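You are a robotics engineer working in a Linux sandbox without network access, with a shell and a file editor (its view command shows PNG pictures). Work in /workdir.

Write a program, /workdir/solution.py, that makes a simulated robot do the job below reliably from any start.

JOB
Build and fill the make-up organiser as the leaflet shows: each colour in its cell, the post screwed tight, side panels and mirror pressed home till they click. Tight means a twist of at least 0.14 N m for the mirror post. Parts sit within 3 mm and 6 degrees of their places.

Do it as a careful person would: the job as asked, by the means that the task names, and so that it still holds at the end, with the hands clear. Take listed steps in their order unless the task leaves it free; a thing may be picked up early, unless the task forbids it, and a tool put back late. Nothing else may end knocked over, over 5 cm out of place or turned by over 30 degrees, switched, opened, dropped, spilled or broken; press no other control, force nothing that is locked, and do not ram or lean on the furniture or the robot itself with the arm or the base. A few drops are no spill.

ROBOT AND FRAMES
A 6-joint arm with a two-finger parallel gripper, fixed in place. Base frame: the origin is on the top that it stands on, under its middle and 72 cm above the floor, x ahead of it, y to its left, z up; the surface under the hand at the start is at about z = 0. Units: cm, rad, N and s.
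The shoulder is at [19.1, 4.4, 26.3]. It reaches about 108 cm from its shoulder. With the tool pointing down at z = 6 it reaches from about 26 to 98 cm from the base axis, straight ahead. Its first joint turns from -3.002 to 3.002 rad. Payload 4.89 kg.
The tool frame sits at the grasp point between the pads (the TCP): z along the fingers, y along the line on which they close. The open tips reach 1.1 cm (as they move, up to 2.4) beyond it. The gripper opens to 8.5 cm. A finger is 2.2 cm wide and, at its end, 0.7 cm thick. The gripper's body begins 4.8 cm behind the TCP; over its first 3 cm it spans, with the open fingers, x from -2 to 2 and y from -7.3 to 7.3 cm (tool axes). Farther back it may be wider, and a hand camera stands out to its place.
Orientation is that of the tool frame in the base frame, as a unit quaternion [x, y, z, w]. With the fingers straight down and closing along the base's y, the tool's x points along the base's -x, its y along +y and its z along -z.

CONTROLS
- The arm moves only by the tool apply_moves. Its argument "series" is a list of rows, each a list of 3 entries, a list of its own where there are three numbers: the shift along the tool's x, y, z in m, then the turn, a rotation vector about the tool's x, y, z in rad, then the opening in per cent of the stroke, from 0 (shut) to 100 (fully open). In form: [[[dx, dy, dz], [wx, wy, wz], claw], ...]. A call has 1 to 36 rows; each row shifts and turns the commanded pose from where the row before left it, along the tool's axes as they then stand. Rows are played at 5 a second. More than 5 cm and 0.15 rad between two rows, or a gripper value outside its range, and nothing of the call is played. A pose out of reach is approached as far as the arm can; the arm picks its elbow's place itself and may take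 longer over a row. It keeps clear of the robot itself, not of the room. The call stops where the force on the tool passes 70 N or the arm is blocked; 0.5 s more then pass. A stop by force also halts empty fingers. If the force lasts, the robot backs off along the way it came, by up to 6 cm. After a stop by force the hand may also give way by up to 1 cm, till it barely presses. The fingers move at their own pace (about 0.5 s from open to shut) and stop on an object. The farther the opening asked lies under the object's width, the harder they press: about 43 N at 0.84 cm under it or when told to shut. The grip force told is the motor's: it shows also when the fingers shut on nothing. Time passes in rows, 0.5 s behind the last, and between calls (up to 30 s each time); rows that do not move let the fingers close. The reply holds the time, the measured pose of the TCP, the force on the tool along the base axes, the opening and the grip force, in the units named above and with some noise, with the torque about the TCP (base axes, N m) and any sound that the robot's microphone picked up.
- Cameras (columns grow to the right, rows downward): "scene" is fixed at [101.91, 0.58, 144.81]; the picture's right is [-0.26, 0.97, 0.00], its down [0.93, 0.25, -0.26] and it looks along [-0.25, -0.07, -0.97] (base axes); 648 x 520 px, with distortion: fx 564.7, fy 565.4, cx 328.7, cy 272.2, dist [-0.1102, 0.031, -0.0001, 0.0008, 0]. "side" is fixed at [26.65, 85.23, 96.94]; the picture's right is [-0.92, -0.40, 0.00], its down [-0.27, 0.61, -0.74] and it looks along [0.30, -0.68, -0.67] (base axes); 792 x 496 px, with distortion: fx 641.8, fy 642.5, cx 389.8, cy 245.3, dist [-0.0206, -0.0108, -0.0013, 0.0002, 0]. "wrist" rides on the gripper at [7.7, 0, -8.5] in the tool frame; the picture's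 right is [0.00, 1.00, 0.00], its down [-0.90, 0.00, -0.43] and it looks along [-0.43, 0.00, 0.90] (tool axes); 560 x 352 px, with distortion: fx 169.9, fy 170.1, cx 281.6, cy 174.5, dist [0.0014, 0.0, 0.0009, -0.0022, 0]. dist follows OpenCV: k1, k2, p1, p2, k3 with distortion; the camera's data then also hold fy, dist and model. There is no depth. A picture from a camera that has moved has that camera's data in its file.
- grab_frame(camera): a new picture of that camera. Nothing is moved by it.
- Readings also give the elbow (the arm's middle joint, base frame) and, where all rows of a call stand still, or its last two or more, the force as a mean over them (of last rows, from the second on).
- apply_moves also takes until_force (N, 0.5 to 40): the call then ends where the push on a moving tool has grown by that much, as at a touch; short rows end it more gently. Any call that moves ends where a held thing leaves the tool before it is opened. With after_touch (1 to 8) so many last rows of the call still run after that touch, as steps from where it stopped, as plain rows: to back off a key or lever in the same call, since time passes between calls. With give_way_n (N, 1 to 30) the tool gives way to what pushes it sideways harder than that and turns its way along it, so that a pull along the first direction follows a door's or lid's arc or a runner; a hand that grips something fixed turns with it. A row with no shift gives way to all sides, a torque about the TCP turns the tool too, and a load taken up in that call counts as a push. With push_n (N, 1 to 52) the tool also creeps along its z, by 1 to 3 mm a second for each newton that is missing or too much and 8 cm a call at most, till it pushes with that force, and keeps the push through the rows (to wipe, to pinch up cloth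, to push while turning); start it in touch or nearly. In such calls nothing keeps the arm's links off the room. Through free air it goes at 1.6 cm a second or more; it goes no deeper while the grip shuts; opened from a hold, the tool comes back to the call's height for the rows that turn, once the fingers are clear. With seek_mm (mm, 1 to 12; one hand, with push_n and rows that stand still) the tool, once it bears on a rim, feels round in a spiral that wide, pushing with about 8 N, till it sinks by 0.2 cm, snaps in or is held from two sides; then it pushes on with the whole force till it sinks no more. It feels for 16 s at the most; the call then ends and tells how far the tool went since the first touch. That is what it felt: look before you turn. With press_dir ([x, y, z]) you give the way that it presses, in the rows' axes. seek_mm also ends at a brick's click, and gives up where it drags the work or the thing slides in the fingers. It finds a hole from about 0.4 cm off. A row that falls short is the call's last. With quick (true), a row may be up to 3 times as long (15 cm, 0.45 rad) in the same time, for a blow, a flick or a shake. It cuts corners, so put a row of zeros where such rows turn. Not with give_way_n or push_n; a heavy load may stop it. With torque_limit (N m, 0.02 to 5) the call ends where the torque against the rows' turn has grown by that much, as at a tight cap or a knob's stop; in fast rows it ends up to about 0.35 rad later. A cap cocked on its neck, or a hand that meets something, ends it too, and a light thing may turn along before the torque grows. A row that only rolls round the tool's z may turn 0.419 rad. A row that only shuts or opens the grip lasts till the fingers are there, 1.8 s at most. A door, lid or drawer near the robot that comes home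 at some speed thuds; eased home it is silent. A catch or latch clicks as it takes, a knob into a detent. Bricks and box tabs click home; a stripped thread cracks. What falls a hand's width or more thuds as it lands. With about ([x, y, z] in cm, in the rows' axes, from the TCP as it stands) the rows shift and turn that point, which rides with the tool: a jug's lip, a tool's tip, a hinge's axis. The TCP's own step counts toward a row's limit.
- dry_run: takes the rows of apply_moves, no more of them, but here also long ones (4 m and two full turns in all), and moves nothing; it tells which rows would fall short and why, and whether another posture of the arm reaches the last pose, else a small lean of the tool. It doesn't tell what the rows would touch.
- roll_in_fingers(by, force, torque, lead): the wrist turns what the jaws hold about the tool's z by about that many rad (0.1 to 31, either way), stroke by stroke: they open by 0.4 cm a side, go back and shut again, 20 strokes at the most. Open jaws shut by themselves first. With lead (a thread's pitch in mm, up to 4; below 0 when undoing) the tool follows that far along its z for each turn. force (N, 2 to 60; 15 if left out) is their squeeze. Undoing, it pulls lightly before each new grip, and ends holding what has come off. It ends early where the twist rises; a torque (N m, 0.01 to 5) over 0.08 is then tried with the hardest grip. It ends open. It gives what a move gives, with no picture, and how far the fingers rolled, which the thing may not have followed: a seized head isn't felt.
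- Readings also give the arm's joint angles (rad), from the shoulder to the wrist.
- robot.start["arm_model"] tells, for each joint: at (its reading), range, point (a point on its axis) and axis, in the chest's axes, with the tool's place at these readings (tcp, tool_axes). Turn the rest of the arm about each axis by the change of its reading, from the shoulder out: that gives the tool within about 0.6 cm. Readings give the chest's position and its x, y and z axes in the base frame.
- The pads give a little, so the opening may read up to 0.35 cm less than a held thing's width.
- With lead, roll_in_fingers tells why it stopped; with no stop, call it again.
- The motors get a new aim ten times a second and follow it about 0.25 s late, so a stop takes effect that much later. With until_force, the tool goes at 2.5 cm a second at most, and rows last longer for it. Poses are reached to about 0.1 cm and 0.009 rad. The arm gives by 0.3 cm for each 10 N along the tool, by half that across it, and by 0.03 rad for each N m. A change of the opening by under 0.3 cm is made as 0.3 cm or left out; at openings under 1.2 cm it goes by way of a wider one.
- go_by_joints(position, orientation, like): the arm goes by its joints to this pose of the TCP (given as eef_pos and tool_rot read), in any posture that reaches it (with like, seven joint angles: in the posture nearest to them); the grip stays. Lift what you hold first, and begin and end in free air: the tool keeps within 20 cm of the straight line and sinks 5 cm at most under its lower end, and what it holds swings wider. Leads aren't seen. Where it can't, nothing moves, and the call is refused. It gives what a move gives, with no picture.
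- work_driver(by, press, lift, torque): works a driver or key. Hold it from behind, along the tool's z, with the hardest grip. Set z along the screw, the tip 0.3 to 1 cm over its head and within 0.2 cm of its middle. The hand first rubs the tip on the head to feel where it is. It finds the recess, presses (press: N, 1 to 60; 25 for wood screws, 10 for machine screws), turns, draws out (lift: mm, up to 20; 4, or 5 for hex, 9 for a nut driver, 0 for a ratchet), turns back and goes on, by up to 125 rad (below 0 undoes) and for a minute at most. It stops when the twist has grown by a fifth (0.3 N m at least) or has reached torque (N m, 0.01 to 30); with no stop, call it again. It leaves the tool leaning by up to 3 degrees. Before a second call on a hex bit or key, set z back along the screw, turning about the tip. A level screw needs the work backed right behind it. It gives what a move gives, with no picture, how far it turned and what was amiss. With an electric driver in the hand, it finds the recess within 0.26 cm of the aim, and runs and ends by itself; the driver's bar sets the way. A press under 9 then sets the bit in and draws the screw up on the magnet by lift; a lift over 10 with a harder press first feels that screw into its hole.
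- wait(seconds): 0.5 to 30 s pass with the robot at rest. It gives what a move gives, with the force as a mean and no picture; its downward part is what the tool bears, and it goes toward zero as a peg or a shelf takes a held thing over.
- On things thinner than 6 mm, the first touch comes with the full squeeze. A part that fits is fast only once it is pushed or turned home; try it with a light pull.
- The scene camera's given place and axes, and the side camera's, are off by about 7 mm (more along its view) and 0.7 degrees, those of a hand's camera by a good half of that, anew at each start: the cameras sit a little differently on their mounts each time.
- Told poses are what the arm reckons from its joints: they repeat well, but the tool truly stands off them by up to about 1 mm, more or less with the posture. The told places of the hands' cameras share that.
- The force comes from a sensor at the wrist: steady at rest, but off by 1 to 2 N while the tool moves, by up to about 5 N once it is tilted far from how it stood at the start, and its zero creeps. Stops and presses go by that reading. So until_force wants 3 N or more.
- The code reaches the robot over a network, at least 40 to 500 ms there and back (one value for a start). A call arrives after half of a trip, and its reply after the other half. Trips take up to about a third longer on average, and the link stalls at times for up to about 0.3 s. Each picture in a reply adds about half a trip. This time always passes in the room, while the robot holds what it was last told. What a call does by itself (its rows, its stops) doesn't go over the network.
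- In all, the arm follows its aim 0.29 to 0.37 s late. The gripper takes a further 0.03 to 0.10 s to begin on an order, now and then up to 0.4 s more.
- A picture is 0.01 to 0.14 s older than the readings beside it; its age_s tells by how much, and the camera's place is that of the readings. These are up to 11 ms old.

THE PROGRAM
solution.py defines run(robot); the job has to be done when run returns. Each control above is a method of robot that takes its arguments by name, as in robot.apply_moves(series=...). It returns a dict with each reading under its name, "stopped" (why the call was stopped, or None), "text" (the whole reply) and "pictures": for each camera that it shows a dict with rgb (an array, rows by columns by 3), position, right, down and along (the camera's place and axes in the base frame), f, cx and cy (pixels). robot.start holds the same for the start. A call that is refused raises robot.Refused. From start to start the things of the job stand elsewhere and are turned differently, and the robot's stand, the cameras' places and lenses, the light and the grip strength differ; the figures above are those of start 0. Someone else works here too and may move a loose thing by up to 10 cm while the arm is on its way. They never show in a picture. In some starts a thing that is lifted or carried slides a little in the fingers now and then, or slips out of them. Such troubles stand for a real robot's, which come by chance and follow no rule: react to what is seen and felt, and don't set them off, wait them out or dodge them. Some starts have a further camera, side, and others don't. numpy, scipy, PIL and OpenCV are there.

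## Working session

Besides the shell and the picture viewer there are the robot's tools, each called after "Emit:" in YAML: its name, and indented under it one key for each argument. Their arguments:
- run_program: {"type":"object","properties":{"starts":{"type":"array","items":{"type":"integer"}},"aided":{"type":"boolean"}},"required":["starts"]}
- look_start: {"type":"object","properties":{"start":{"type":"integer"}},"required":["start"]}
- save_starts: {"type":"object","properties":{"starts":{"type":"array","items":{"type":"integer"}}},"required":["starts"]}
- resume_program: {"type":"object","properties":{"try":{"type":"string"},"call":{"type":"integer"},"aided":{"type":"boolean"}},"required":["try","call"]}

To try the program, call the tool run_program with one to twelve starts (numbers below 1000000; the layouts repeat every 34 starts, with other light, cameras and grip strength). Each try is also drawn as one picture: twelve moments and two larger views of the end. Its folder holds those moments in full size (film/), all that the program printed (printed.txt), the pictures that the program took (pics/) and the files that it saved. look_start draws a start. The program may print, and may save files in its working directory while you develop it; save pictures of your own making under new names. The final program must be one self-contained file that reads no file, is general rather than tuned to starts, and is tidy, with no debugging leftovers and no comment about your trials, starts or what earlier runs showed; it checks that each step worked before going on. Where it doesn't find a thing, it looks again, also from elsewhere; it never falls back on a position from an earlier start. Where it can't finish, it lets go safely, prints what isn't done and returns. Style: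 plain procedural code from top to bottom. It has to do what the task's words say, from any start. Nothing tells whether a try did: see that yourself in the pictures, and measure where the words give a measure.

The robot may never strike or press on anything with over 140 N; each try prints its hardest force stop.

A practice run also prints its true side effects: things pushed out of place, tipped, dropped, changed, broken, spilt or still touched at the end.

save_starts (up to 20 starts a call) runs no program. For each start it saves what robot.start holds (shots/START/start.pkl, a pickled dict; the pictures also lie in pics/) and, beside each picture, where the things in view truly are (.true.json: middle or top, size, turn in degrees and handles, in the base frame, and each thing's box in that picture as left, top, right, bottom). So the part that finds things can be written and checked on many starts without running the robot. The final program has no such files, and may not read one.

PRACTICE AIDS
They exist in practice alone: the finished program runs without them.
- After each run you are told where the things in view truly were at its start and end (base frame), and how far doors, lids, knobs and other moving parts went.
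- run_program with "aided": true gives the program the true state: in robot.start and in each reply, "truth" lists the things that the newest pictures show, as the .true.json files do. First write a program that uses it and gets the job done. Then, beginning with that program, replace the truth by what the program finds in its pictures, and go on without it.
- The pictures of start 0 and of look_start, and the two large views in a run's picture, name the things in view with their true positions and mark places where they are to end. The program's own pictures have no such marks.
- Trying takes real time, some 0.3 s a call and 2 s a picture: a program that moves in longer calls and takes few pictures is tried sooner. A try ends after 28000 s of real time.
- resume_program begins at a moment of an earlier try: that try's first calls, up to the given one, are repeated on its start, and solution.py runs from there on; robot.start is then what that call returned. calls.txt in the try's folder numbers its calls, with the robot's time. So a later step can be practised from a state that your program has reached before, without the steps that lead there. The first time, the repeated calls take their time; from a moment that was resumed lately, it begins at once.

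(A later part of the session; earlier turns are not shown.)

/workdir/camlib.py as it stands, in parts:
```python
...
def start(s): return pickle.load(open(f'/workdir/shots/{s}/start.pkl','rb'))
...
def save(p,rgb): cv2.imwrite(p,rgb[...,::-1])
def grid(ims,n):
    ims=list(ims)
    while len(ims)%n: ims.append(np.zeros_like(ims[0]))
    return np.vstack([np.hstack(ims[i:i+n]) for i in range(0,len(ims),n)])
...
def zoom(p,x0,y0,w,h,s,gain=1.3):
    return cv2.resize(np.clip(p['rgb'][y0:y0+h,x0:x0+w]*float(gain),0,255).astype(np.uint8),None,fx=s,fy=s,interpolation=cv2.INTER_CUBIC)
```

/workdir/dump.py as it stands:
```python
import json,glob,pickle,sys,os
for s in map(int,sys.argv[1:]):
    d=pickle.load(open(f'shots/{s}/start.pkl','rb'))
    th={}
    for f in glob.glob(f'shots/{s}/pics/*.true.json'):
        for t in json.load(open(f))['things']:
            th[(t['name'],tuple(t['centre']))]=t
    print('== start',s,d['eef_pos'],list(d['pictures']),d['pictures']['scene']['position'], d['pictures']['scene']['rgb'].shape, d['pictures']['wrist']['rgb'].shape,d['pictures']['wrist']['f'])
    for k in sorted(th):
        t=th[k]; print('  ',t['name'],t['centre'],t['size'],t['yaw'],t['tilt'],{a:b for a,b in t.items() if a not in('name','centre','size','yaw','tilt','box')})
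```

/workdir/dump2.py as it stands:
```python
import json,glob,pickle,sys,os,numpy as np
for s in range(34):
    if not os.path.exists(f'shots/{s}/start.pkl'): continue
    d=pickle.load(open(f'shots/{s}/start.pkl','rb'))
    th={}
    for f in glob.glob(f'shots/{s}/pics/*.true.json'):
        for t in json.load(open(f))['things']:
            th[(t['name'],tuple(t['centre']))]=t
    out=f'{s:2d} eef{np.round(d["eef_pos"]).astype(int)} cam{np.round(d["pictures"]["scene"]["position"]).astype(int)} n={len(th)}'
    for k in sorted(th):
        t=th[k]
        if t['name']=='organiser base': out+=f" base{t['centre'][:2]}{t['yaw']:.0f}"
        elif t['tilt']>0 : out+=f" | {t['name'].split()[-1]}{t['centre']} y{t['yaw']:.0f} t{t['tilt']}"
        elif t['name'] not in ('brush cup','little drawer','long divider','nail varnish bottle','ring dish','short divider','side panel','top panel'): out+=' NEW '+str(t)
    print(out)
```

View /workdir/start0/pics/000_scene.png

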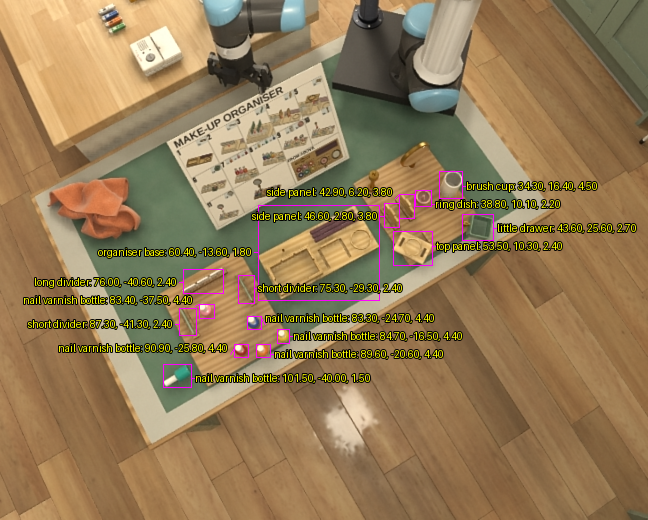

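```bash
cd /workdir && python dump2.py; python dump.py 0 9; cat dev/geo2.py dev/geo3.py dev/geo4.py
```

```text
 0 eef[ 33 -39  29] cam[102   1 145] n=16 | drawer[43.6, 25.6, 2.7] y2 t11 | bottle[101.5, -40.0, 1.5] y-133 t90 base[60.4, -13.6]133 | panel[53.5, 10.3, 2.4] y-105 t14
 1 eef[ 47 -33  26] cam[ 50  -3 112] n=16 | cup[27.2, 23.0, 2.4] y42 t90 base[60.1, -13.4]135
 2 eef[ 56 -32  29] cam[ 77  13 106] n=16 base[63.6, -9.9]135 | panel[57.0, 20.3, 1.5] y113 t10
 3 eef[45 -4 25] cam[ 81  16 113] n=16 | cup[27.2, 21.7, 2.4] y44 t90 | drawer[39.4, 26.3, 2.7] y109 t12 base[60.1, -13.4]135 | panel[51.3, 16.2, 2.1] y11 t15
 4 eef[46 -4 26] cam[ 83   4 109] n=16 base[60.1, -13.4]135 | panel[54.7, 14.4, 1.9] y-110 t14
 5 eef[47 31 25] cam[ 89  15 105] n=16 | drawer[47.0, 25.1, 2.4] y153 t14 | bottle[76.8, -15.0, 1.5] y-136 t90 base[60.1, -13.4]135 | panel[57.9, 11.0, 1.7] y-3 t11
 6 eef[53 24 34] cam[ 82  22 108] n=16 | drawer[41.1, 30.1, 2.3] y-179 t16 base[60.1, -13.4]135 | panel[59.2, 10.2, 1.5] y104 t8
 7 eef[ 27 -38  26] cam[ 78   8 119] n=16 | cup[33.5, 22.3, 4.1] y108 t17 | bottle[77.5, -13.7, 1.5] y-135 t90 base[61.1, -14.7]134
 8 eef[ 59 -14  29] cam[ 80  24 104] n=16 base[60.1, -13.4]135 | panel[59.1, 11.0, 1.5] y-81 t17
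 9 eef[62  1 26] cam[ 83  10 111] n=16 base[60.1, -13.4]135
10 eef[ 47 -13  30] cam[ 79   3 112] n=16 | drawer[44.5, 26.4, 2.7] y-108 t12 | bottle[100.3, -23.9, 1.6] y135 t90 base[60.1, -13.4]135
11 eef[ 43 -15  26] cam[ 77  25 110] n=16 | drawer[41.4, 31.1, 2.4] y97 t11 base[56.6, -9.9]135 | panel[51.4, 15.9, 2.2] y100 t16
12 eef[-16 -76  25] cam[ 57 -69 110] n=16 | bottle[37.9, -95.6, 1.5] y180 t90 base[28.1, -47.7]89 | panel[43.4, -19.8, 2.0] y24 t15
13 eef[54 -9 35] cam[ 81  16 110] n=16 base[60.1, -13.4]135 | panel[56.5, 8.3, 1.7] y114 t12
14 eef[ 28 -39  28] cam[ 79 -13 110] n=16 | bottle[88.6, -11.2, 1.5] y131 t90 base[60.1, -13.4]135 | panel[54.2, 11.0, 2.3] y20 t14
15 eef[ 51 -28  34] cam[ 90   3 115] n=16 | bottle[81.2, -10.1, 1.5] y-133 t90 base[63.6, -9.9]135 | panel[56.8, 16.2, 2.3] y61 t10
16 eef[ 42 -39  34] cam[ 79   3 112] n=16 | bottle[98.4, -43.0, 1.5] y45 t90 base[60.1, -13.4]135 | panel[58.0, 9.7, 1.6] y-6 t11
17 eef[50 -4 31] cam[ 93  -5 111] n=16 | cup[53.5, 24.7, 2.4] y-49 t90 | drawer[39.0, 27.0, 2.6] y-76 t13 base[60.1, -13.4]135 | panel[59.7, 11.6, 1.4] y13 t10
18 eef[ 34 -36  25] cam[ 92   8 109] n=16 base[60.1, -13.4]135 | panel[54.3, 15.4, 1.8] y-114 t13
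19 eef[49  8 30] cam[ 92  22 146] n=16 base[63.6, -9.9]135 | panel[58.5, 13.2, 2.0] y-125 t14
21 eef[56 10 30] cam[ 88  -6 110] n=16 | bottle[78.7, -14.1, 1.6] y-126 t90 base[60.1, -13.4]135 | panel[55.5, 10.2, 1.8] y-52 t14
22 eef[58 21 27] cam[ 90  -6 107] n=16 | bottle[105.1, -26.7, 1.2] y170 t119 base[60.1, -13.4]135 | panel[55.6, 15.7, 1.4] y122 t11
23 eef[ 55 -29  31] cam[ 81  20 104] n=16 | bottle[84.2, -6.6, 1.5] y41 t90 base[63.6, -9.9]135 | panel[59.0, 19.0, 1.7] y111 t14
24 eef[ 45 -21  29] cam[ 89   9 111] n=16 | drawer[44.6, 26.5, 2.6] y76 t14 base[60.1, -13.4]135 | panel[59.5, 10.8, 1.4] y142 t10
25 eef[ 41 -27  31] cam[ 77   5 110] n=16 | drawer[35.8, 22.6, 2.7] y70 t10 base[61.0, -14.1]135 | panel[53.2, 14.2, 2.4] y-38 t16
26 eef[ 57 -29  27] cam[ 83   4 111] n=16 | drawer[44.4, 26.6, 2.6] y-63 t11 | bottle[105.0, -35.2, 1.5] y46 t90 base[60.1, -13.4]135 | panel[56.6, 13.2, 1.7] y139 t17
27 eef[36 27 25] cam[ 79  27 108] n=16 | bottle[108.1, -31.8, 1.5] y45 t90 base[64.2, -10.6]136 | panel[58.6, 13.1, 2.0] y38 t14
28 eef[46 10 25] cam[ 91  -7 107] n=16 | drawer[38.0, 26.5, 2.5] y133 t13 base[60.1, -13.4]135 | panel[50.3, 13.9, 2.4] y30 t12
29 eef[50 26 32] cam[ 77   7 113] n=16 base[60.1, -13.4]135 | panel[58.5, 12.3, 1.5] y92 t10
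30 eef[ 39 -33  31] cam[ 79  -4 112] n=16 | cup[27.8, 23.4, 2.4] y-132 t90 | drawer[45.4, 25.7, 2.6] y-8 t10 base[60.1, -13.4]135
31 eef[47 11 27] cam[ 94  -5 108] n=16 | bottle[81.9, -11.7, 1.5] y42 t90 base[60.1, -13.4]135 | panel[53.5, 10.6, 2.4] y-176 t14
32 eef[44 23 33] cam[ 81  11 112] n=16 | bottle[77.3, -14.7, 1.5] y-140 t90 | bottle[102.7, -38.7, 1.6] y41 t90 base[60.1, -13.8]136 | panel[56.3, 8.7, 1.7] y-55 t12
33 eef[ 38 -23  33] cam[ 86   2 110] n=16 | bottle[75.9, -20.6, 3.7] y126 t26 | bottle[101.1, -22.6, 1.2] y-110 t120 base[60.1, -13.4]135 | panel[54.6, 16.3, 1.7] y-103 t11
== start 0 [33.12, -38.66, 29.15] ['scene', 'wrist', 'side'] [101.91   0.58 144.81] (520, 648, 3) (352, 560, 3) 169.9
   brush cup [34.3, 16.4, 4.5] [4.8, 4.8, 7.2] -47.0 0 {'foot_top_z': [0.9, 8.1]}
   little drawer [43.6, 25.6, 2.7] [5.6, 7.4, 3.7] 2.0 11 {'foot_top_z': [0.0, 5.4]}
   long divider [76.0, -40.6, 2.4] [11.6, 0.4, 3.0] 135.0 0 {'foot_top_z': [0.9, 3.9]}
   nail varnish bottle [83.3, -24.7, 4.4] [3.1, 3.1, 7.0] 115.0 0 {'foot_top_z': [0.9, 7.9]}
   nail varnish bottle [83.4, -37.5, 4.4] [3.1, 3.1, 7.0] 135.0 0 {'foot_top_z': [0.9, 7.9]}
   nail varnish bottle [84.7, -16.5, 4.4] [3.1, 3.1, 7.0] -138.0 0 {'foot_top_z': [0.9, 7.9]}
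   nail varnish bottle [89.6, -20.6, 4.4] [3.1, 3.1, 7.0] 48.0 0 {'foot_top_z': [0.9, 7.9]}
   nail varnish bottle [90.9, -25.8, 4.4] [3.1, 3.1, 7.0] 135.0 0 {'foot_top_z': [0.9, 7.9]}
   nail varnish bottle [101.5, -40.0, 1.5] [3.1, 3.1, 7.0] -133.0 90 {'foot_top_z': [-0.3, 3.3]}
   organiser base [60.4, -13.6, 1.8] [29.6, 13.4, 3.6] 133.0 0 {'foot_top_z': [0.0, 3.6]}
   ring dish [38.8, 10.1, 2.2] [4.0, 4.0, 2.6] 137.0 0 {'foot_top_z': [0.9, 3.5]}
   short divider [75.3, -29.3, 2.4] [7.8, 0.4, 3.0] -135.0 0 {'foot_top_z': [0.9, 3.9]}
   short divider [87.3, -41.3, 2.4] [7.8, 0.4, 3.0] -135.0 0 {'foot_top_z': [0.9, 3.9]}
   side panel [42.9, 6.2, 3.8] [0.6, 5.8, 5.8] 137.0 0 {'foot_top_z': [0.9, 6.7]}
   side panel [46.6, 2.8, 3.8] [0.6, 5.8, 5.8] 137.0 0 {'foot_top_z': [0.9, 6.7]}
   top panel [53.5, 10.3, 2.4] [8.8, 5.8, 1.4] -105.0 14 {'foot_top_z': [0.6, 4.2]}
== start 9 [61.51, 0.54, 25.55] ['scene', 'wrist', 'side'] [ 83.22   9.87 110.56] (520, 648, 3) (352, 560, 3) 169.9
   brush cup [32.2, 14.5, 4.5] [4.8, 4.8, 7.2] 135.0 0 {'foot_top_z': [0.9, 8.1]}
   little drawer [40.3, 23.5, 2.8] [5.6, 7.4, 3.7] -70.0 0 {'foot_top_z': [0.9, 4.6]}
   long divider [75.1, -40.7, 2.4] [11.6, 0.4, 3.0] 133.0 0 {'foot_top_z': [0.9, 3.9]}
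   nail varnish bottle [78.4, -33.3, 4.4] [3.1, 3.1, 7.0] 133.0 0 {'foot_top_z': [0.9, 7.9]}
   nail varnish bottle [82.6, -37.7, 4.4] [3.1, 3.1, 7.0] 133.0 0 {'foot_top_z': [0.9, 7.9]}
   nail varnish bottle [82.8, -25.5, 4.4] [3.1, 3.1, 7.0] 165.0 0 {'foot_top_z': [0.9, 7.9]}
   nail varnish bottle [85.5, -19.9, 4.4] [3.1, 3.1, 7.0] 85.0 0 {'foot_top_z': [0.9, 7.9]}
   nail varnish bottle [90.3, -26.2, 4.4] [3.1, 3.1, 7.0] 133.0 0 {'foot_top_z': [0.9, 7.9]}
   nail varnish bottle [97.3, -33.8, 4.4] [3.1, 3.1, 7.0] 13.0 0 {'foot_top_z': [0.9, 7.9]}
   organiser base [60.1, -13.4, 1.8] [29.6, 13.4, 3.6] 135.0 0 {'foot_top_z': [0.0, 3.6]}
   ring dish [39.1, 11.1, 2.2] [4.0, 4.0, 2.6] 135.0 0 {'foot_top_z': [0.9, 3.5]}
   short divider [74.7, -29.3, 2.4] [7.8, 0.4, 3.0] -137.0 0 {'foot_top_z': [0.9, 3.9]}
   short divider [86.4, -41.7, 2.4] [7.8, 0.4, 3.0] -137.0 0 {'foot_top_z': [0.9, 3.9]}
   side panel [43.1, 7.1, 3.8] [0.6, 5.8, 5.8] 135.0 0 {'foot_top_z': [0.9, 6.7]}
   side panel [46.7, 3.5, 3.8] [0.6, 5.8, 5.8] 135.0 0 {'foot_top_z': [0.9, 6.7]}
   top panel [52.3, 13.3, 2.4] [8.8, 5.8, 1.4] 114.0 0 {'foot_top_z': [1.7, 3.1]}
from shapefit import *
P=pickle.load(open('/workdir/runs/006_start9/pics.pkl','rb'))+pickle.load(open('/workdir/runs/004_start9/pics.pkl','rb'))
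V=[make_view(p) for p in P]
cal,B=pickle.load(open('/tmp/cal9.pkl','rb'))
for v in V: v['pose']=v['told']@cal
FL=[1,1,1e-4,1e-5,1e-5,.1]; FR=[1,1,1e-4,1e-5,1e-5,1e-5]; NO=[1e-5]*6
def near(pose,d=24):
    out=[]
    for v in V:
        uv=project(v,pose[:3,3]+[0,0,2])
        if np.linalg.norm(v['pose'][:3,3]-pose[:3,3])<d and 20<uv[0]<540 and 10<uv[1]<290 and (uv[1]<200 or 220<uv[0]<345): out.append(v)
    return out
ims=[]
def show(vs,m,pose,mid=1.5,n=3):
    m['mid']=mid
    vs=sorted(vs,key=lambda v:np.linalg.norm(v['pose'][:3,3]-pose[:3,3]))
    for v in (vs*3)[:2*n:2]: ims.append(draw(v,[[m,pose]],3,400))
yaw=lambda x,y,z,a:frame((x,y,z),(0,0,np.radians(a)))
print('ring')
par=dict(ro=5.9,ri=5.2,rh=.5); poses=[B@frame((11.55,-2.6,1.4))]; vs=near(poses[0],18)
m=shapefit(vs,lambda ro,ri,rh:[rod((0,0,rh/2),ro,rh),rod((0,0,rh/2),ri,rh,True),box((0,0,-.5),(9,9,1))],par,poses,FR,[2,2,2,1.5,1.5]); print(apply(inv(B),poses[0][:3,3])); show(vs,m,poses[0],n=1)
print('top')
par=dict(L=8.8,W=5.8,t=.8,sp=3.2,sw=.9,sl=2.7,ro=5,ri=4.4,rh=.6); poses=[yaw(52.3,13.3,1.7,114)]; vs=near(poses[0],26)
m=shapefit(vs,lambda L,W,t,sp,sw,sl,ro,ri,rh:[box((0,0,t/2),(L,W,t)),box((-sp,0,t/2),(sw,sl,t),True),box((sp,0,t/2),(sw,sl,t),True),rod((0,0,t+rh/2),ro,rh),rod((0,0,t+rh/2),ri,rh,True)],par,poses,FL,[3,2,2,2,1.5,1.5]); show(vs,m,poses[0])
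print('drawer')
par=dict(L=5.6,W=5.6,H=3.7,t=.25,kd=1.6,k0=3.6,k1=4.6,kz=1.85); poses=[yaw(40.3,23.5,.9,-70)@frame((0,.9,0))]; vs=near(poses[0],27)
m=shapefit(vs,lambda L,W,H,t,kd,k0,k1,kz:[box((0,0,H/2),(L,W,H)),box((0,0,H/2+.15),(L-2*t,W-2*t,H-.3),True),rod((0,-(k0+k1)/2,kz),kd,k1-k0,turn=(np.pi/2,0,0))],par,poses,FL,[5,4,3,2,2,2,1.5,1.5]); show(vs,m,poses[0])
print('side')
par=dict(t=.6,W=5.8,H=5.,tw=2.4,T=5.8); poses=[yaw(46.7,3.5,.9,135),yaw(43.1,7.1,.9,135)]; vs=near(poses[0],24)
m=shapefit(vs,lambda t,W,H,tw,T:[box((0,0,(H+1)/2),(t,W,H-1)),box((0,0,(H+T)/2),(t,tw,T-H)),box((0,0,.5),(t+.3,W+.3,1))],par,poses,FL,[3,2,2,2,1.5,1.5]); show(vs,m,poses[0],3)
print('cup')
par=dict(D=4.8,d=4.2,H=7.2); poses=[yaw(32.2,14.5,.9,0)]; vs=near(poses[0],30)
m=shapefit(vs,lambda D,d,H:[rod((0,0,H/2),D,H),rod((0,0,H/2+.2),d,H-.4,True)],par,poses,FR,[3,2,2,2,1.5,1.5]); show(vs,m,poses[0],4,1)
print('dish')
par=dict(D=4.0,d=3.3,H=1.6); poses=[yaw(39.1,11.1,.9,0)]; vs=near(poses[0],30)
m=shapefit(vs,lambda D,d,H:[rod((0,0,H/2),D,H),rod((0,0,H/2+.2),d,H-.4,True)],par,poses,FR,[3,2,2,2,1.5,1.5]); show(vs,m,poses[0],1,1)
save('/tmp/a.png',grid(ims,4))
from shapefit import *
P=pickle.load(open('/workdir/runs/006_start9/pics.pkl','rb'))+pickle.load(open('/workdir/runs/004_start9/pics.pkl','rb'))
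V=[make_view(p) for p in P]
cal,B=pickle.load(open('/tmp/cal9.pkl','rb'))
for v in V: v['pose']=v['told']@cal
FL=[1,1,1e-4,1e-5,1e-5,.1]; FR=[1,1,1e-4,1e-5,1e-5,1e-5]; NO=[1e-5]*6
def near(pose,d=24):
    out=[]
    for v in V:
        uv=project(v,pose[:3,3]+[0,0,2])
        if np.linalg.norm(v['pose'][:3,3]-pose[:3,3])<d and 20<uv[0]<540 and 10<uv[1]<290 and (uv[1]<200 or 220<uv[0]<345): out.append(v)
    return out
ims=[]
def show(vs,m,pose,mid=1.5,n=3):
    m['mid']=mid
    vs=sorted(vs,key=lambda v:np.linalg.norm(v['pose'][:3,3]-pose[:3,3]))
    for v in (vs*3)[:2*n:2]: ims.append(draw(v,[[m,pose]],3,400))
yaw=lambda x,y,z,a:frame((x,y,z),(0,0,np.radians(a)))
def tri(obs):
    A=np.zeros((3,3));b=np.zeros(3)
    for i,x,y in obs:
        v=V[i]; d=unit(v['pose'][:3,:3]@np.array([(x-v['cx'])/v['f'],(y-v['cy'])/v['fy'],1])); M=np.eye(3)-np.outer(d,d); A+=M; b+=M@v['pose'][:3,3]
    p=np.linalg.solve(A,b); print(p,apply(inv(B),p),[np.round(project(V[i],p)-[x,y],1) for i,x,y in obs]); return p
top=tri([(29,220+255/4,115+408/4),(24,190+252/4,(585-480)/4),(38+10,68/4,210+(936-480)/4)])
print('post')
par=dict(fd=1.7,fh=1.5,sd=.9,k0=9.5,k1=11.5,kd=2.2,pd=.55,H=top[2]-.9); poses=[yaw(top[0],top[1],.9,0)]; vs=near(poses[0]@frame((0,0,3)),32)+[V[48],V[50]]
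m=shapefit(vs,lambda fd,fh,sd,k0,k1,kd,pd,H:[rod((0,0,fh/2),fd,fh),rod((0,0,(fh+k0)/2),sd,k0-fh),rod((0,0,(k0+k1)/2),kd,k1-k0),rod((0,0,(k1+H)/2),pd,H-k1)],par,poses,FR,[6,5,4,3,2,2,2,1.5,1.5]); m['mid']=7
print(apply(inv(B),poses[0][:3,3]))
for i in (29,30,48): ims.append(draw(V[i],[[m,poses[0]]],3,400))
print('mirror')
par=dict(sd=1.5,sh=1.8,D=8.5,cz=6.,t=.8,g=7.7); poses=[B@yaw(34,9,.9,0)]; vs=[V[i] for i in (23,24,26,28,29,30,38+17,38+16,21)]
m=shapefit(vs,lambda sd,sh,D,cz,t,g:[rod((0,0,sh/2),sd,sh),rod((0,0,cz),D,t,turn=(np.pi/2,0,0)),rod((0,-t/2+.02,cz),g,.06,True,turn=(np.pi/2,0,0))],par,poses,FL,[10,8,6,5,4,3,2,2,2,1.5,1.5]); m['mid']=5
print(inv(B)@poses[0])
for i in (29,30,24): ims.append(draw(V[i],[[m,poses[0]]],3,400))
print('bottle')
par=dict(D=3.1,h=3.6,d2=2.6,h2=4.,c=1.6,H=7.); poses=[yaw(x,y,.9,0) for x,y in[(90.3,-26.2),(82.6,-37.7),(85.5,-19.9),(78.4,-33.3),(97.3,-33.8),(82.8,-25.5)]]; vs=[V[i] for i in (15,16,17,31,32,49,51,52)]
m=shapefit(vs,lambda D,h,d2,h2,c,H:[rod((0,0,h/2),D,h),rod((0,0,(h2+H)/2),c,H-h2)],par,poses,FR,[3,2,2,2,1.5,1.5]); m['mid']=3.5
for i,j in ((49,3),(32,4),(52,3)): ims.append(draw(V[i],[[m,poses[j]]],3,400))
print('long')
par=dict(L=11.6,t=.4,H=3.,sp=1.9,nw=.5,nd=1.5,hl=12.6,hw=1.5,hh=1.); poses=[yaw(75.1,-40.7,.9,133)]
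m=shapefit(vs,lambda L,t,H,sp,nw,nd,hl,hw,hh:[box((0,0,hh/2),(hl,hw,hh)),box((0,0,H/2),(L,t,H)),box((sp,0,H-nd/2),(nw,t,nd),True),box((-sp,0,H-nd/2),(nw,t,nd),True)],par,poses,FL,[4,3,2,2,2,1.5,1.5]); m['mid']=2
for i in (16,52): ims.append(draw(V[i],[[m,poses[0]]],3,400))
print('short')
par=dict(L=7.8,t=.4,H=3.,nw=.5,nd=1.5,hl=9,hw=1.6,hh=1.); poses=[yaw(86.4,-41.7,.9,-137),yaw(74.7,-29.3,.9,-137)]
m=shapefit(vs,lambda L,t,H,nw,nd,hl,hw,hh:[box((0,0,H/2),(L,t,H)),box((0,0,nd/2),(nw,t,nd),True),box((0,0,hh/2),(hl,hw,hh))],par,poses,FL,[4,3,2,2,2,1.5,1.5]); m['mid']=2
for i in (49,): ims.append(draw(V[i],[[m,poses[1]]],3,400))
save('/tmp/a.png',grid(ims,4))
from shapefit import *
P=pickle.load(open('/workdir/runs/006_start9/pics.pkl','rb'))+pickle.load(open('/workdir/runs/004_start9/pics.pkl','rb'))
V=[make_view(p) for p in P]
cal,B=pickle.load(open('/tmp/cal9.pkl','rb'))
for v in V: v['pose']=v['told']@cal
FL=[1,1,1e-4,1e-5,1e-5,.1]; FR=[1,1,1e-4,1e-5,1e-5,1e-5]; NO=[1e-5]*6
def near(pose,d=24):
    out=[]
    for v in V:
        uv=project(v,pose[:3,3]+[0,0,2])
        if np.linalg.norm(v['pose'][:3,3]-pose[:3,3])<d and 20<uv[0]<540 and 10<uv[1]<290 and (uv[1]<200 or 220<uv[0]<345): out.append(v)
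    return out
ims=[]
def show(vs,m,pose,mid=1.5,n=3):
    m['mid']=mid
    vs=sorted(vs,key=lambda v:np.linalg.norm(v['pose'][:3,3]-pose[:3,3]))
    for v in (vs*3)[:2*n:2]: ims.append(draw(v,[[m,pose]],3,400))
yaw=lambda x,y,z,a:frame((x,y,z),(0,0,np.radians(a)))
print('post')
par=dict(fd=2.1,fh=1.35,sd=1.15,k0=7.6,k1=9.5,kd=2.3,pd=.6,H=10.7); poses=[yaw(39.21,-3.15,.9,0)]; vs=near(poses[0]@frame((0,0,3)),32)+[V[48],V[50]]
m=shapefit(vs,lambda fd,fh,sd,k0,k1,kd,pd,H:[rod((0,0,fh/2),fd,fh),rod((0,0,(fh+k0)/2),sd,k0-fh),rod((0,0,(k0+k1)/2),kd,k1-k0),rod((0,0,(k1+H)/2),pd,H-k1)],par,poses,FR,[3,2,2,2,1.5,1.5]); m['mid']=7
print(apply(inv(B),poses[0][:3,3]))
for i in (29,30,48): ims.append(draw(V[i],[[m,poses[0]]],3,400))
print('mirror')
par=dict(sd=1.6,sh=1.8,D=9,cz=6.3,t=.9,g=8.2); poses=[B@yaw(35.5,7.5,.9,0)]; vs=[V[i] for i in (23,24,26,28,29,30,38+17,38+16,21)]
m=shapefit(vs,lambda sd,sh,D,cz,t,g:[rod((0,0,sh/2),sd,sh),rod((0,0,cz),D,t,turn=(np.pi/2,0,0)),rod((0,-t/2+.02,cz),g,.06,True,turn=(np.pi/2,0,0))],par,poses,FL,[6,5,4,3,2,2,2,1.5,1.5]); m['mid']=5
print(inv(B)@poses[0])
for i in (29,30,24,28,55): ims.append(draw(V[i],[[m,poses[0]]],3,400))
print('left board')
par=dict(L=23.5,W=27,H=.9); poses=[yaw(84.0,-32.0,0,133.3)]; vs=[V[i] for i in (15,16,17,31,32,49,51,52,48)]
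m=shapefit(vs,lambda L,W,H:[box((0,0,H/2),(L,W,H))],par,poses,FL,[10,10,8,6,4,3,2,2,1.5,1.5]); m['mid']=0
for q in [(75.036,-40.675,.9),(86.346,-41.696,.9),(74.653,-29.351,.9),(82.534,-37.715,.9),(78.437,-33.361,.9),(90.291,-26.25,.9)]: print(apply(inv(poses[0]),q))
for i in (32,17): ims.append(draw(V[i],[[m,poses[0]]],1,400))
print('right board')
par=dict(L=23.5,W=27,H=.9); poses=[B@yaw(30,-3,0,0)]; vs=[V[i] for i in (21,22,23,24,25,26,27,28,29,30,53,54,55,48)]
m=shapefit(vs,lambda L,W,H:[box((0,0,H/2),(L,W,H))],par,poses,FL,[10,10,8,6,4,3,2,2,1.5,1.5]); m['mid']=0
print(inv(B)@poses[0])
for q in [(46.627,3.543,.9),(43.08,7.07,.9),(39.059,11.119,.9),(39.209,-3.152,.9)]: print(apply(inv(poses[0]),q))
for i in (28,24): ims.append(draw(V[i],[[m,poses[0]]],1,400))
save('/tmp/a.png',grid(ims,4))
from camlib import start,truth,orth9
save('/tmp/b.png',orth9(start(5)['pictures']['scene'],16,48,-22,14,1.7,25))
```

```bash
cd /workdir && python -c "
import pickle,numpy as np
from camlib import *
P=pickle.load(open('runs/006_start9/pics.pkl','rb'))
for i,p in enumerate(P): print(i,np.round(p['position'],0),np.round(p['along'],2), end=' | ')
save('/tmp/a.png',grid([P[i]['rgb'] for i in (0,4,15,17,21,24,28,30,32)],3))
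ims=[start(s)['pictures']['scene']['rgb'] for s in (1,12,22,27,33,17)]
print([i.shape for i in ims])
save('/tmp/b.png',grid(ims,3))
"
```

```text
0 [ 68. -17.  15.] [-0.31 -0.3  -0.9 ] | 1 [ 63. -22.  16.] [-0.3  -0.31 -0.9 ] | 2 [ 61. -10.  15.] [-0.3  -0.31 -0.9 ] | 3 [57. -6. 15.] [-0.3  -0.3  -0.91] | 4 [66. -8. 18.] [-0.31 -0.31 -0.9 ] | 5 [70. -9. 16.] [-0.48 -0.48 -0.74] | 6 [ 63. -16.  19.] [-0.03 -0.03 -1.  ] | 7 [ 64. -21.  15.] [ 0.31  0.31 -0.9 ] | 8 [ 67. -18.  16.] [ 0.3  0.3 -0.9] | 9 [ 59. -12.  15.] [ 0.31  0.31 -0.9 ] | 10 [55. -9. 15.] [ 0.31  0.31 -0.9 ] | 11 [ 55. -19.  18.] [ 0.31  0.31 -0.9 ] | 12 [ 64. -18.  15.] [ 0.3 -0.3 -0.9] | 13 [ 59. -12.  15.] [ 0.3  -0.31 -0.9 ] | 14 [54. -4. 15.] [ 0.31 -0.3  -0.9 ] | 15 [ 70. -23.  20.] [ 0.3 -0.3 -0.9] | 16 [ 71. -33.  19.] [ 0.31 -0.3  -0.9 ] | 17 [ 80. -33.  20.] [ 0.31 -0.3  -0.9 ] | 18 [ 69. -22.  16.] [-0.3  0.3 -0.9] | 19 [ 61. -15.  15.] [-0.3   0.3  -0.91] | 20 [57. -8. 15.] [-0.31  0.31 -0.9 ] | 21 [ 51. -17.  19.] [-0.5  0.5 -0.7] | 22 [56. -6. 19.] [-0.37  0.37 -0.85] | 23 [41. -9. 31.] [-0.3   0.3  -0.91] | 24 [34. -1. 31.] [-0.31  0.3  -0.9 ] | 25 [49.  8. 19.] [-0.3 -0.3 -0.9] | 26 [46. 12. 21.] [-0.3 -0.3 -0.9] | 27 [54. 13. 17.] [-0.31 -0.3  -0.9 ] | 28 [45. 22. 21.] [-0.3 -0.3 -0.9] | 29 [49.  7. 19.] [-0.53 -0.52 -0.67] | 30 [41. 16. 21.] [-0.53 -0.53 -0.67] | 31 [ 78. -36.  19.] [-0.3 -0.3 -0.9] | 32 [ 90. -24.  20.] [-0.3  -0.31 -0.9 ] | 33 [71. -2. 28.] [-0.3  -0.31 -0.9 ] | 34 [71. -3. 29.] [-0.3  -0.3  -0.91] | 35 [71. -2. 28.] [-0.31 -0.3  -0.9 ] | 36 [71. -2. 28.] [-0.3  -0.31 -0.9 ] | 37 [71. -2. 28.] [-0.31 -0.3  -0.9 ] | [(520, 648, 3), (520, 648, 3), (520, 648, 3), (520, 648, 3), (520, 648, 3), (520, 648, 3)]
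```

View /tmp/a.png

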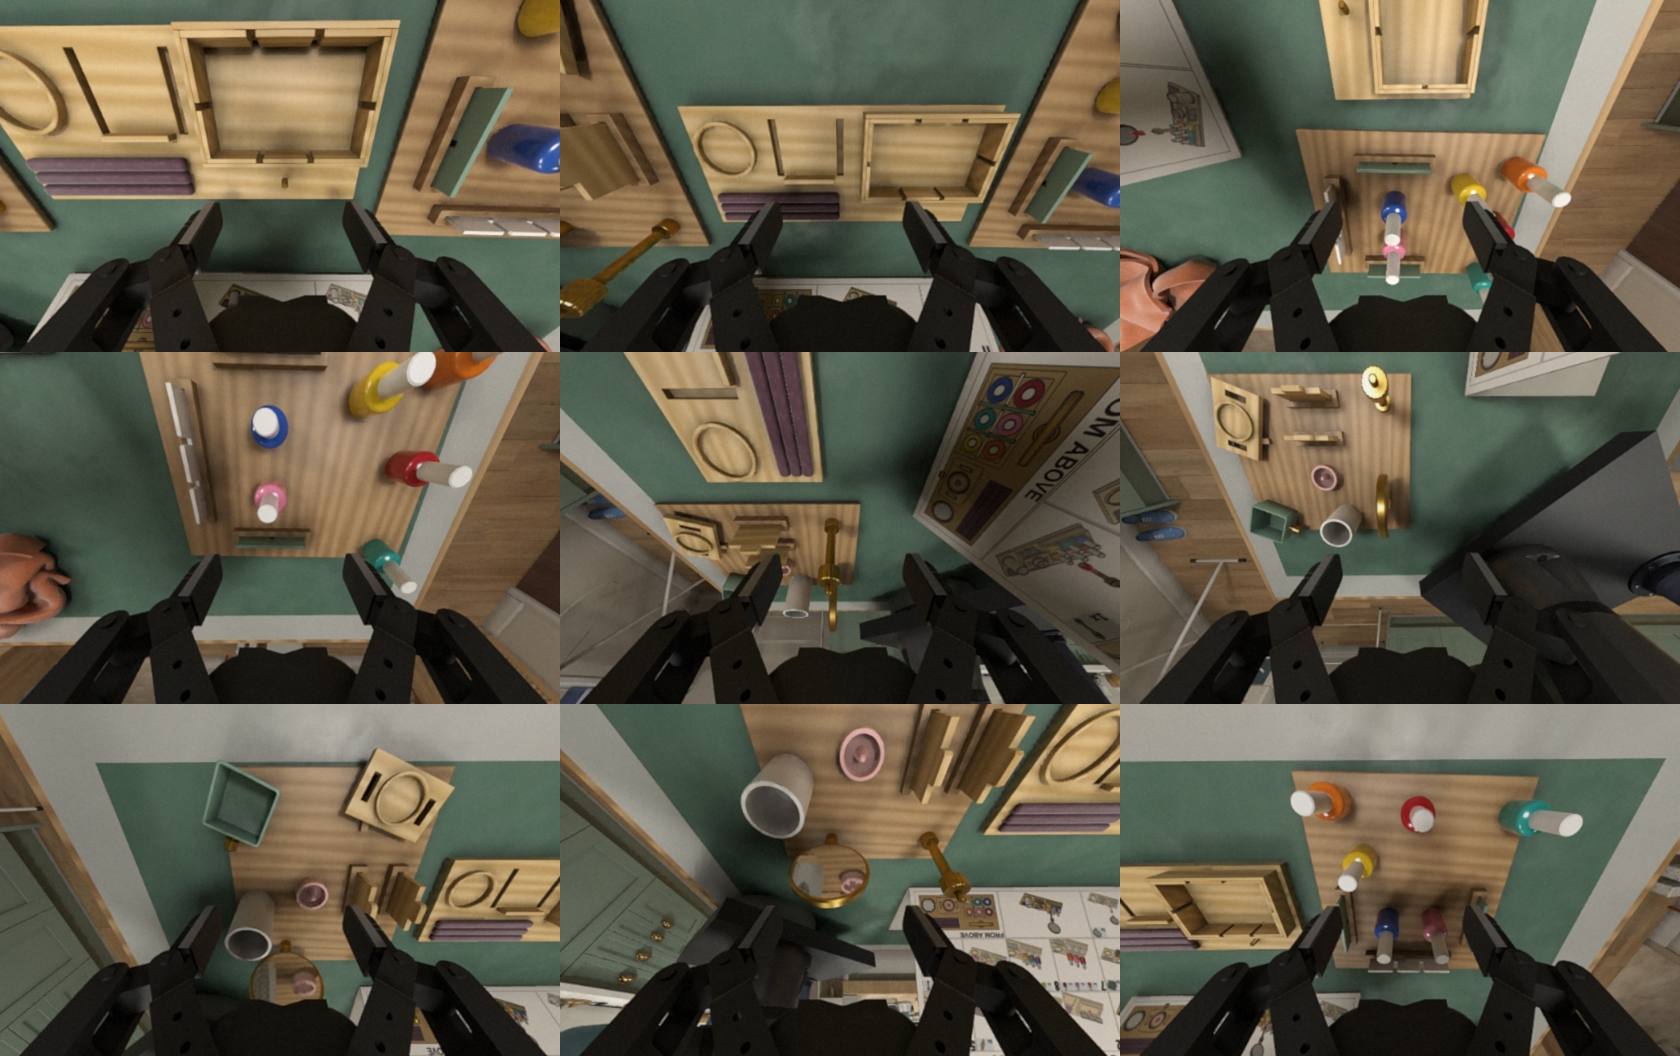

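View /tmp/b.png

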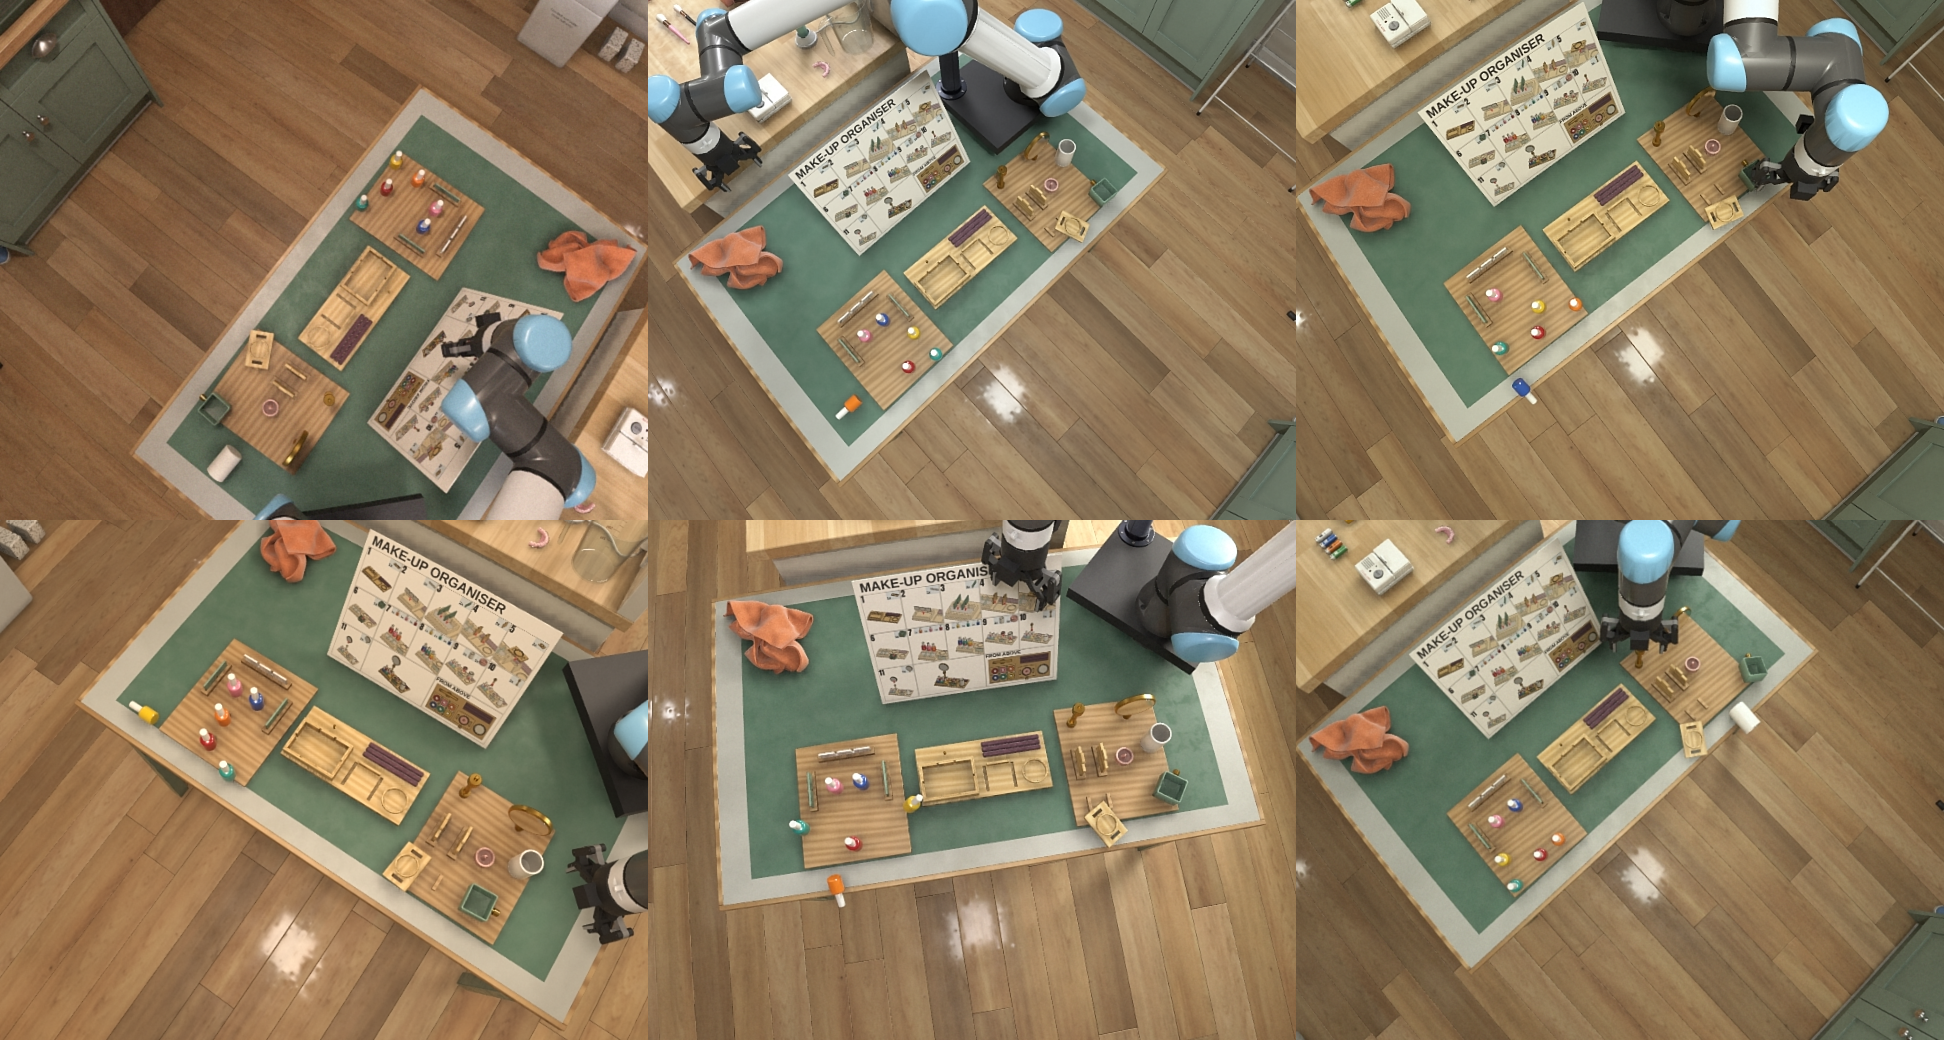

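```bash
cd /workdir && cat dev/geo1.py dev/geo5.py; python -c "
from camlib import *
d=start(9); print(d.keys()); print(d['arm_model']); print(d['text'][:1500]); p=d['pictures']['wrist']; print({k:v for k,v in p.items() if k!='rgb'})
for k in d:
    if k not in('pictures','text','arm_model'): print(k,d[k])
"; ls runs/006_start9 runs/006_start9/pics | head -30; head -5 runs/006_start9/calls.txt; tail -3 runs/006_start9/calls.txt; cat runs/006_start9/pics/*wrist.json | head -c 900
```

```text
from shapefit import *
P=pickle.load(open('/workdir/runs/006_start9/pics.pkl','rb'))
V=[make_view(p) for p in P]
def fn(L,Wd,h,tx,ty,ox,oy,H,ix,iy,sl,sw,ss,sp,s1,s2,sv,slw,sll,sd,bx,by,bl,bw,bh,rx,ry,ro,ri,rh,px,py,pw,ph):
    m,t=(h+H)/2,H-h
    return [box((0,0,h/2),(L,Wd,h)),box((tx,ty,m),(ox,oy,t)),box((tx,ty,m),(ix,iy,t),True),
 box((tx,ty,m),(sl,sw,t),True),box((tx-sp,ty,m),(sw,ss,t),True),box((tx+sp,ty,m),(sw,ss,t),True),
 box((s1,sv,h-sd/2),(slw,sll,sd),True),box((s2,sv,h-sd/2),(slw,sll,sd),True),box((bx,by,h+bh/2),(bl,bw,bh)),
 rod((rx,ry,h+rh/2),ro,rh),rod((rx,ry,h+rh/2),ri,rh,True),rod((px,py,h+ph/2),pw,ph)]
par=dict(L=29.6,Wd=13.4,h=1.4,tx=-8.15,ty=-1.8,ox=12.4,oy=8.6,H=3.6,ix=11,iy=7.2,sl=11.7,sw=.5,ss=7.9,sp=1.9,s1=.1,s2=6.6,sv=-2.6,slw=.7,sll=5.9,sd=.8,bx=3.35,by=.55,bl=5.1,bw=.5,bh=1.,rx=11.6,ry=-2.6,ro=5.8,ri=5.2,rh=.4,px=-8.15,py=4.6,pw=.5,ph=1.)
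poses=[frame((60.1,-13.4,0),(0,0,np.radians(135)))]
cal=np.eye(4)
use=V[:15]+V[18:23]
base=shapefit(use,fn,par,poses,[1,1,1,.1,.1,.1],[8,6,4,3,2,2,2,2],cal,fixed=['H','sd'])
print(cal[:3,3],Rotation.from_matrix(cal[:3,:3]).as_rotvec())
objs=[[base,poses[0],np.array([1,1,1,.1,.1,.1])]]
for v in use:
    o=[[base,objs[0][1].copy(),objs[0][2]]]; fit([v],o,[2,2]); D=inv(objs[0][1])@o[0][1]
    c=apply(inv(objs[0][1]),v['pose'][:3,3]); c[2]=1.2
    print(apply(D,c)-c,Rotation.from_matrix(D[:3,:3]).as_rotvec())
save('/tmp/a.png',grid([draw(V[i],objs,3)[:750,200:1500] for i in(0,3)],1))
pickle.dump((cal,objs[0][1]),open('/tmp/cal9.pkl','wb'))
from shapefit import *
P=pickle.load(open('/workdir/runs/006_start9/pics.pkl','rb'))+pickle.load(open('/workdir/runs/004_start9/pics.pkl','rb'))
V=[make_view(p) for p in P]
cal,B=pickle.load(open('/tmp/cal9.pkl','rb'))
for v in V: v['pose']=v['told']@cal
FL=[1,1,1e-4,1e-5,1e-5,.1]; FR=[1,1,1e-4,1e-5,1e-5,1e-5]; NO=[1e-5]*6
def near(pose,d=24):
    out=[]
    for v in V:
        uv=project(v,pose[:3,3]+[0,0,2])
        if np.linalg.norm(v['pose'][:3,3]-pose[:3,3])<d and 20<uv[0]<540 and 10<uv[1]<290 and (uv[1]<200 or 220<uv[0]<345): out.append(v)
    return out
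ims=[]
def show(vs,m,pose,mid=1.5,n=3):
    m['mid']=mid
    vs=sorted(vs,key=lambda v:np.linalg.norm(v['pose'][:3,3]-pose[:3,3]))
    for v in (vs*3)[:2*n:2]: ims.append(draw(v,[[m,pose]],3,400))
yaw=lambda x,y,z,a:frame((x,y,z),(0,0,np.radians(a)))
from camlib import start,zoom
def grip(w):
    h=w/2; e=-3.3+np.sqrt(5.75**2-(h-.55)**2); sh=[]
    for s in(-1,1): sh+=[box((0,s*(h+.375),e-1.875),(2.2,.75,3.75))]
    return model(sh)
for i in (33,35,37,32):
    v=V[i]; T=np.eye(4); T[:3,:3]=Rotation.from_quat(v['quat']).as_matrix(); T[:3,3]=v['eef']
    v['dark'][:]=False
    ims.append(draw(v,[[grip(v['w']),T]],3,gain=2.5)[500:,300:1380])
    print(v['w'],(inv(T)@v['told'])[:3].round(4).tolist())
save('/tmp/a.png',grid(ims,2)[:,:])
am=start(9)['arm_model']; print(am)
def fk(q):
    T=np.eye(4)
    for a,p,ax,x in zip(am['at'],am['point'],am['axis'],q):
        T=T@frame(p)@frame((0,0,0),np.array(ax)*(x-a))@frame(-np.array(p))
    T0=np.eye(4); T0[:3,:3]=np.array(am['tool_axes']).T; T0[:3,3]=am['tcp']
    return frame((0,0,26.3))@T@T0
print(np.array([fk(p['joints'])[:3,3]-p['eef'] for p in P[:33:3]]))
im=start(3)['pictures']['side']['rgb']; im2=start(9)['pictures']['side']['rgb']
save('/tmp/b.png',np.hstack([im,im2]))
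dict_keys(['stopped', 'text', 'time', 'eef_pos', 'tool_rot', 'contact_force', 'wrist_torque', 'grip_width', 'finger_force', 'joint angles', 'elbow', 'chest position', 'chest axes', 'pictures', 'arm_model'])
{'at': [-0.2351, 0.21502, 0.0, 1.83486, 2.04971, 1.56975, -0.23544], 'range': [[-2.96706, 2.96706], [-1.65806, 1.95477], [0.0, 0.0], [0.03491, 2.86234], [-1.15192, 4.76475], [-2.96706, 2.96706], [-3.05433, 3.05433]], 'point': [[6.0, 0.0, 0.0], [9.21, 13.42, 0.0], [9.21, 13.42, 0.0], [14.98, -1.43, 41.52], [48.81, -9.53, 23.45], [51.77, 2.82, 23.45], [61.5, 0.5, 13.45]], 'axis': [[0.0, 0.0, 1.0], [0.2329, 0.9725, 0.0], [0.0, 0.0, 0.0], [0.2329, 0.9725, 0.0], [-0.2329, -0.9725, 0.0], [-0.9725, 0.2329, 0.0002], [0.0, 0.001, -1.0]], 'slides': [False, False, False, False, False, False, False], 'tcp': [61.5, 0.51, -0.75], 'tool_axes': [[-1.0, -0.0003, 0.0], [-0.0003, 1.0, 0.001], [0.0, 0.001, -1.0]]}
time: 0.0
eef_pos: [61.51, 0.54, 25.55]
tool_rot: [0.0, 1.0, 0.001, 0.0]
contact_force: [0.0, 0.0, 0.0]
wrist_torque: [0.0, 0.0, 0.0]
grip_width: 8.53
finger_force: 0.1
joint angles: [-0.236, 0.215, 0.0, 1.834, 2.049, 1.569, -0.236]
elbow: [14.99, -1.39, 67.8]
chest position: [0.01, 0.0, 26.29]
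chest axes: [[1.0, 0.0002, 0.0], [-0.0002, 1.0, 0.0], [0.0, 0.0, 1.0]]
{'position': array([53.77,  0.43, 33.99]), 'right': array([-2.0e-04,  1.0e+00,  1.8e-03]), 'down': array([ 9.021e-01, -7.000e-04,  4.315e-01]), 'along': array([ 0.4315,  0.0017, -0.9021]), 'f': 169.9, 'cx': 281.6, 'cy': 174.5, 'fy': 170.1, 'dist': array([ 0.0014,  0.    ,  0.0009, -0.0022,  0.    ]), 'model': 'radial', 'age_s': 0.045}
stopped None
time 0.0
eef_pos [61.51, 0.54, 25.55]
tool_rot [0.0, 1.0, 0.001, 0.0]
contact_force [0.0, 0.0, 0.0]
wrist_torque [0.0, 0.0, 0.0]
grip_width 8.53
finger_force 0.1
joint angles [-0.236, 0.215, 0.0, 1.834, 2.049, 1.569, -0.236]
elbow [14.99, -1.39, 67.8]
chest position [0.01, 0.0, 26.29]
chest axes [[1.0, 0.0002, 0.0], [-0.0002, 1.0, 0.0], [0.0, 0.0, 1.0]]
runs/006_start9:
calls.txt
film
film.png
pics
pics.pkl
printed.txt
solution.py

runs/006_start9/pics:
000_scene.json
000_scene.png
000_side.json
000_side.png
000_wrist.json
000_wrist.png
006_wrist.json
006_wrist.png
008_wrist.json
008_wrist.png
011_wrist.json
011_wrist.png
013_wrist.json
013_wrist.png
015_wrist.json
015_wrist.png
017_wrist.json
017_wrist.png
020_wrist.json
020_wrist.png
1 0.9 s apply_moves
2 2.4 s apply_moves
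3 6.5 s apply_moves
4 8.2 s apply_moves
5 8.3 s grab_frame
95 111.0 s grab_frame
96 112.6 s apply_moves
97 112.7 s grab_frame
{"position": [53.77, 0.43, 33.99], "right": [-0.0002, 1.0, 0.0018], "down": [0.9021, -0.0007, 0.4315], "along": [0.4315, 0.0017, -0.9021], "f": 169.9, "cx": 281.6, "cy": 174.5, "fy": 170.1, "dist": [0.0014, 0.0, 0.0009, -0.0022, 0], "model": "radial", "age_s": 0.045}{"position": [67.77, -17.06, 15.45], "right": [0.7079, -0.7063, -0.0087], "down": [-0.6362, -0.6429, 0.4265], "along": [-0.3069, -0.2964, -0.9045], "f": 169.9, "cx": 281.6, "cy": 174.5, "fy": 170.1, "dist": [0.0014, 0.0, 0.0009, -0.0022, 0], "model": "radial", "age_s": 0.018}{"position": [62.85, -21.99, 15.5], "right": [0.7079, -0.7063, 0.0034], "down": [-0.6384, -0.6377, 0.4311], "along": [-0.3023, -0.3074, -0.9023], "f": 169.9, "cx": 281.6, "cy": 174.5, "fy": 170.1, "dist": [0.0014, 0.0, 0.0009, -0.0022, 0], "model": "radial", "age_s": 0.047}{"position": [60.78, -9.96, 14.81], "right": [0.7079, -0.7063, 0.0031], "down": [-0
```

```bash
cd /workdir && python -c "
import pickle,numpy as np
from camlib import *
P=pickle.load(open('runs/006_start9/pics.pkl','rb'))
save('/tmp/a.png',grid([zoom(P[0],0,0,420,210,4,1.1),zoom(P[12],100,0,420,210,4,1.1)],1))
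"
```

```text
(no output)
```

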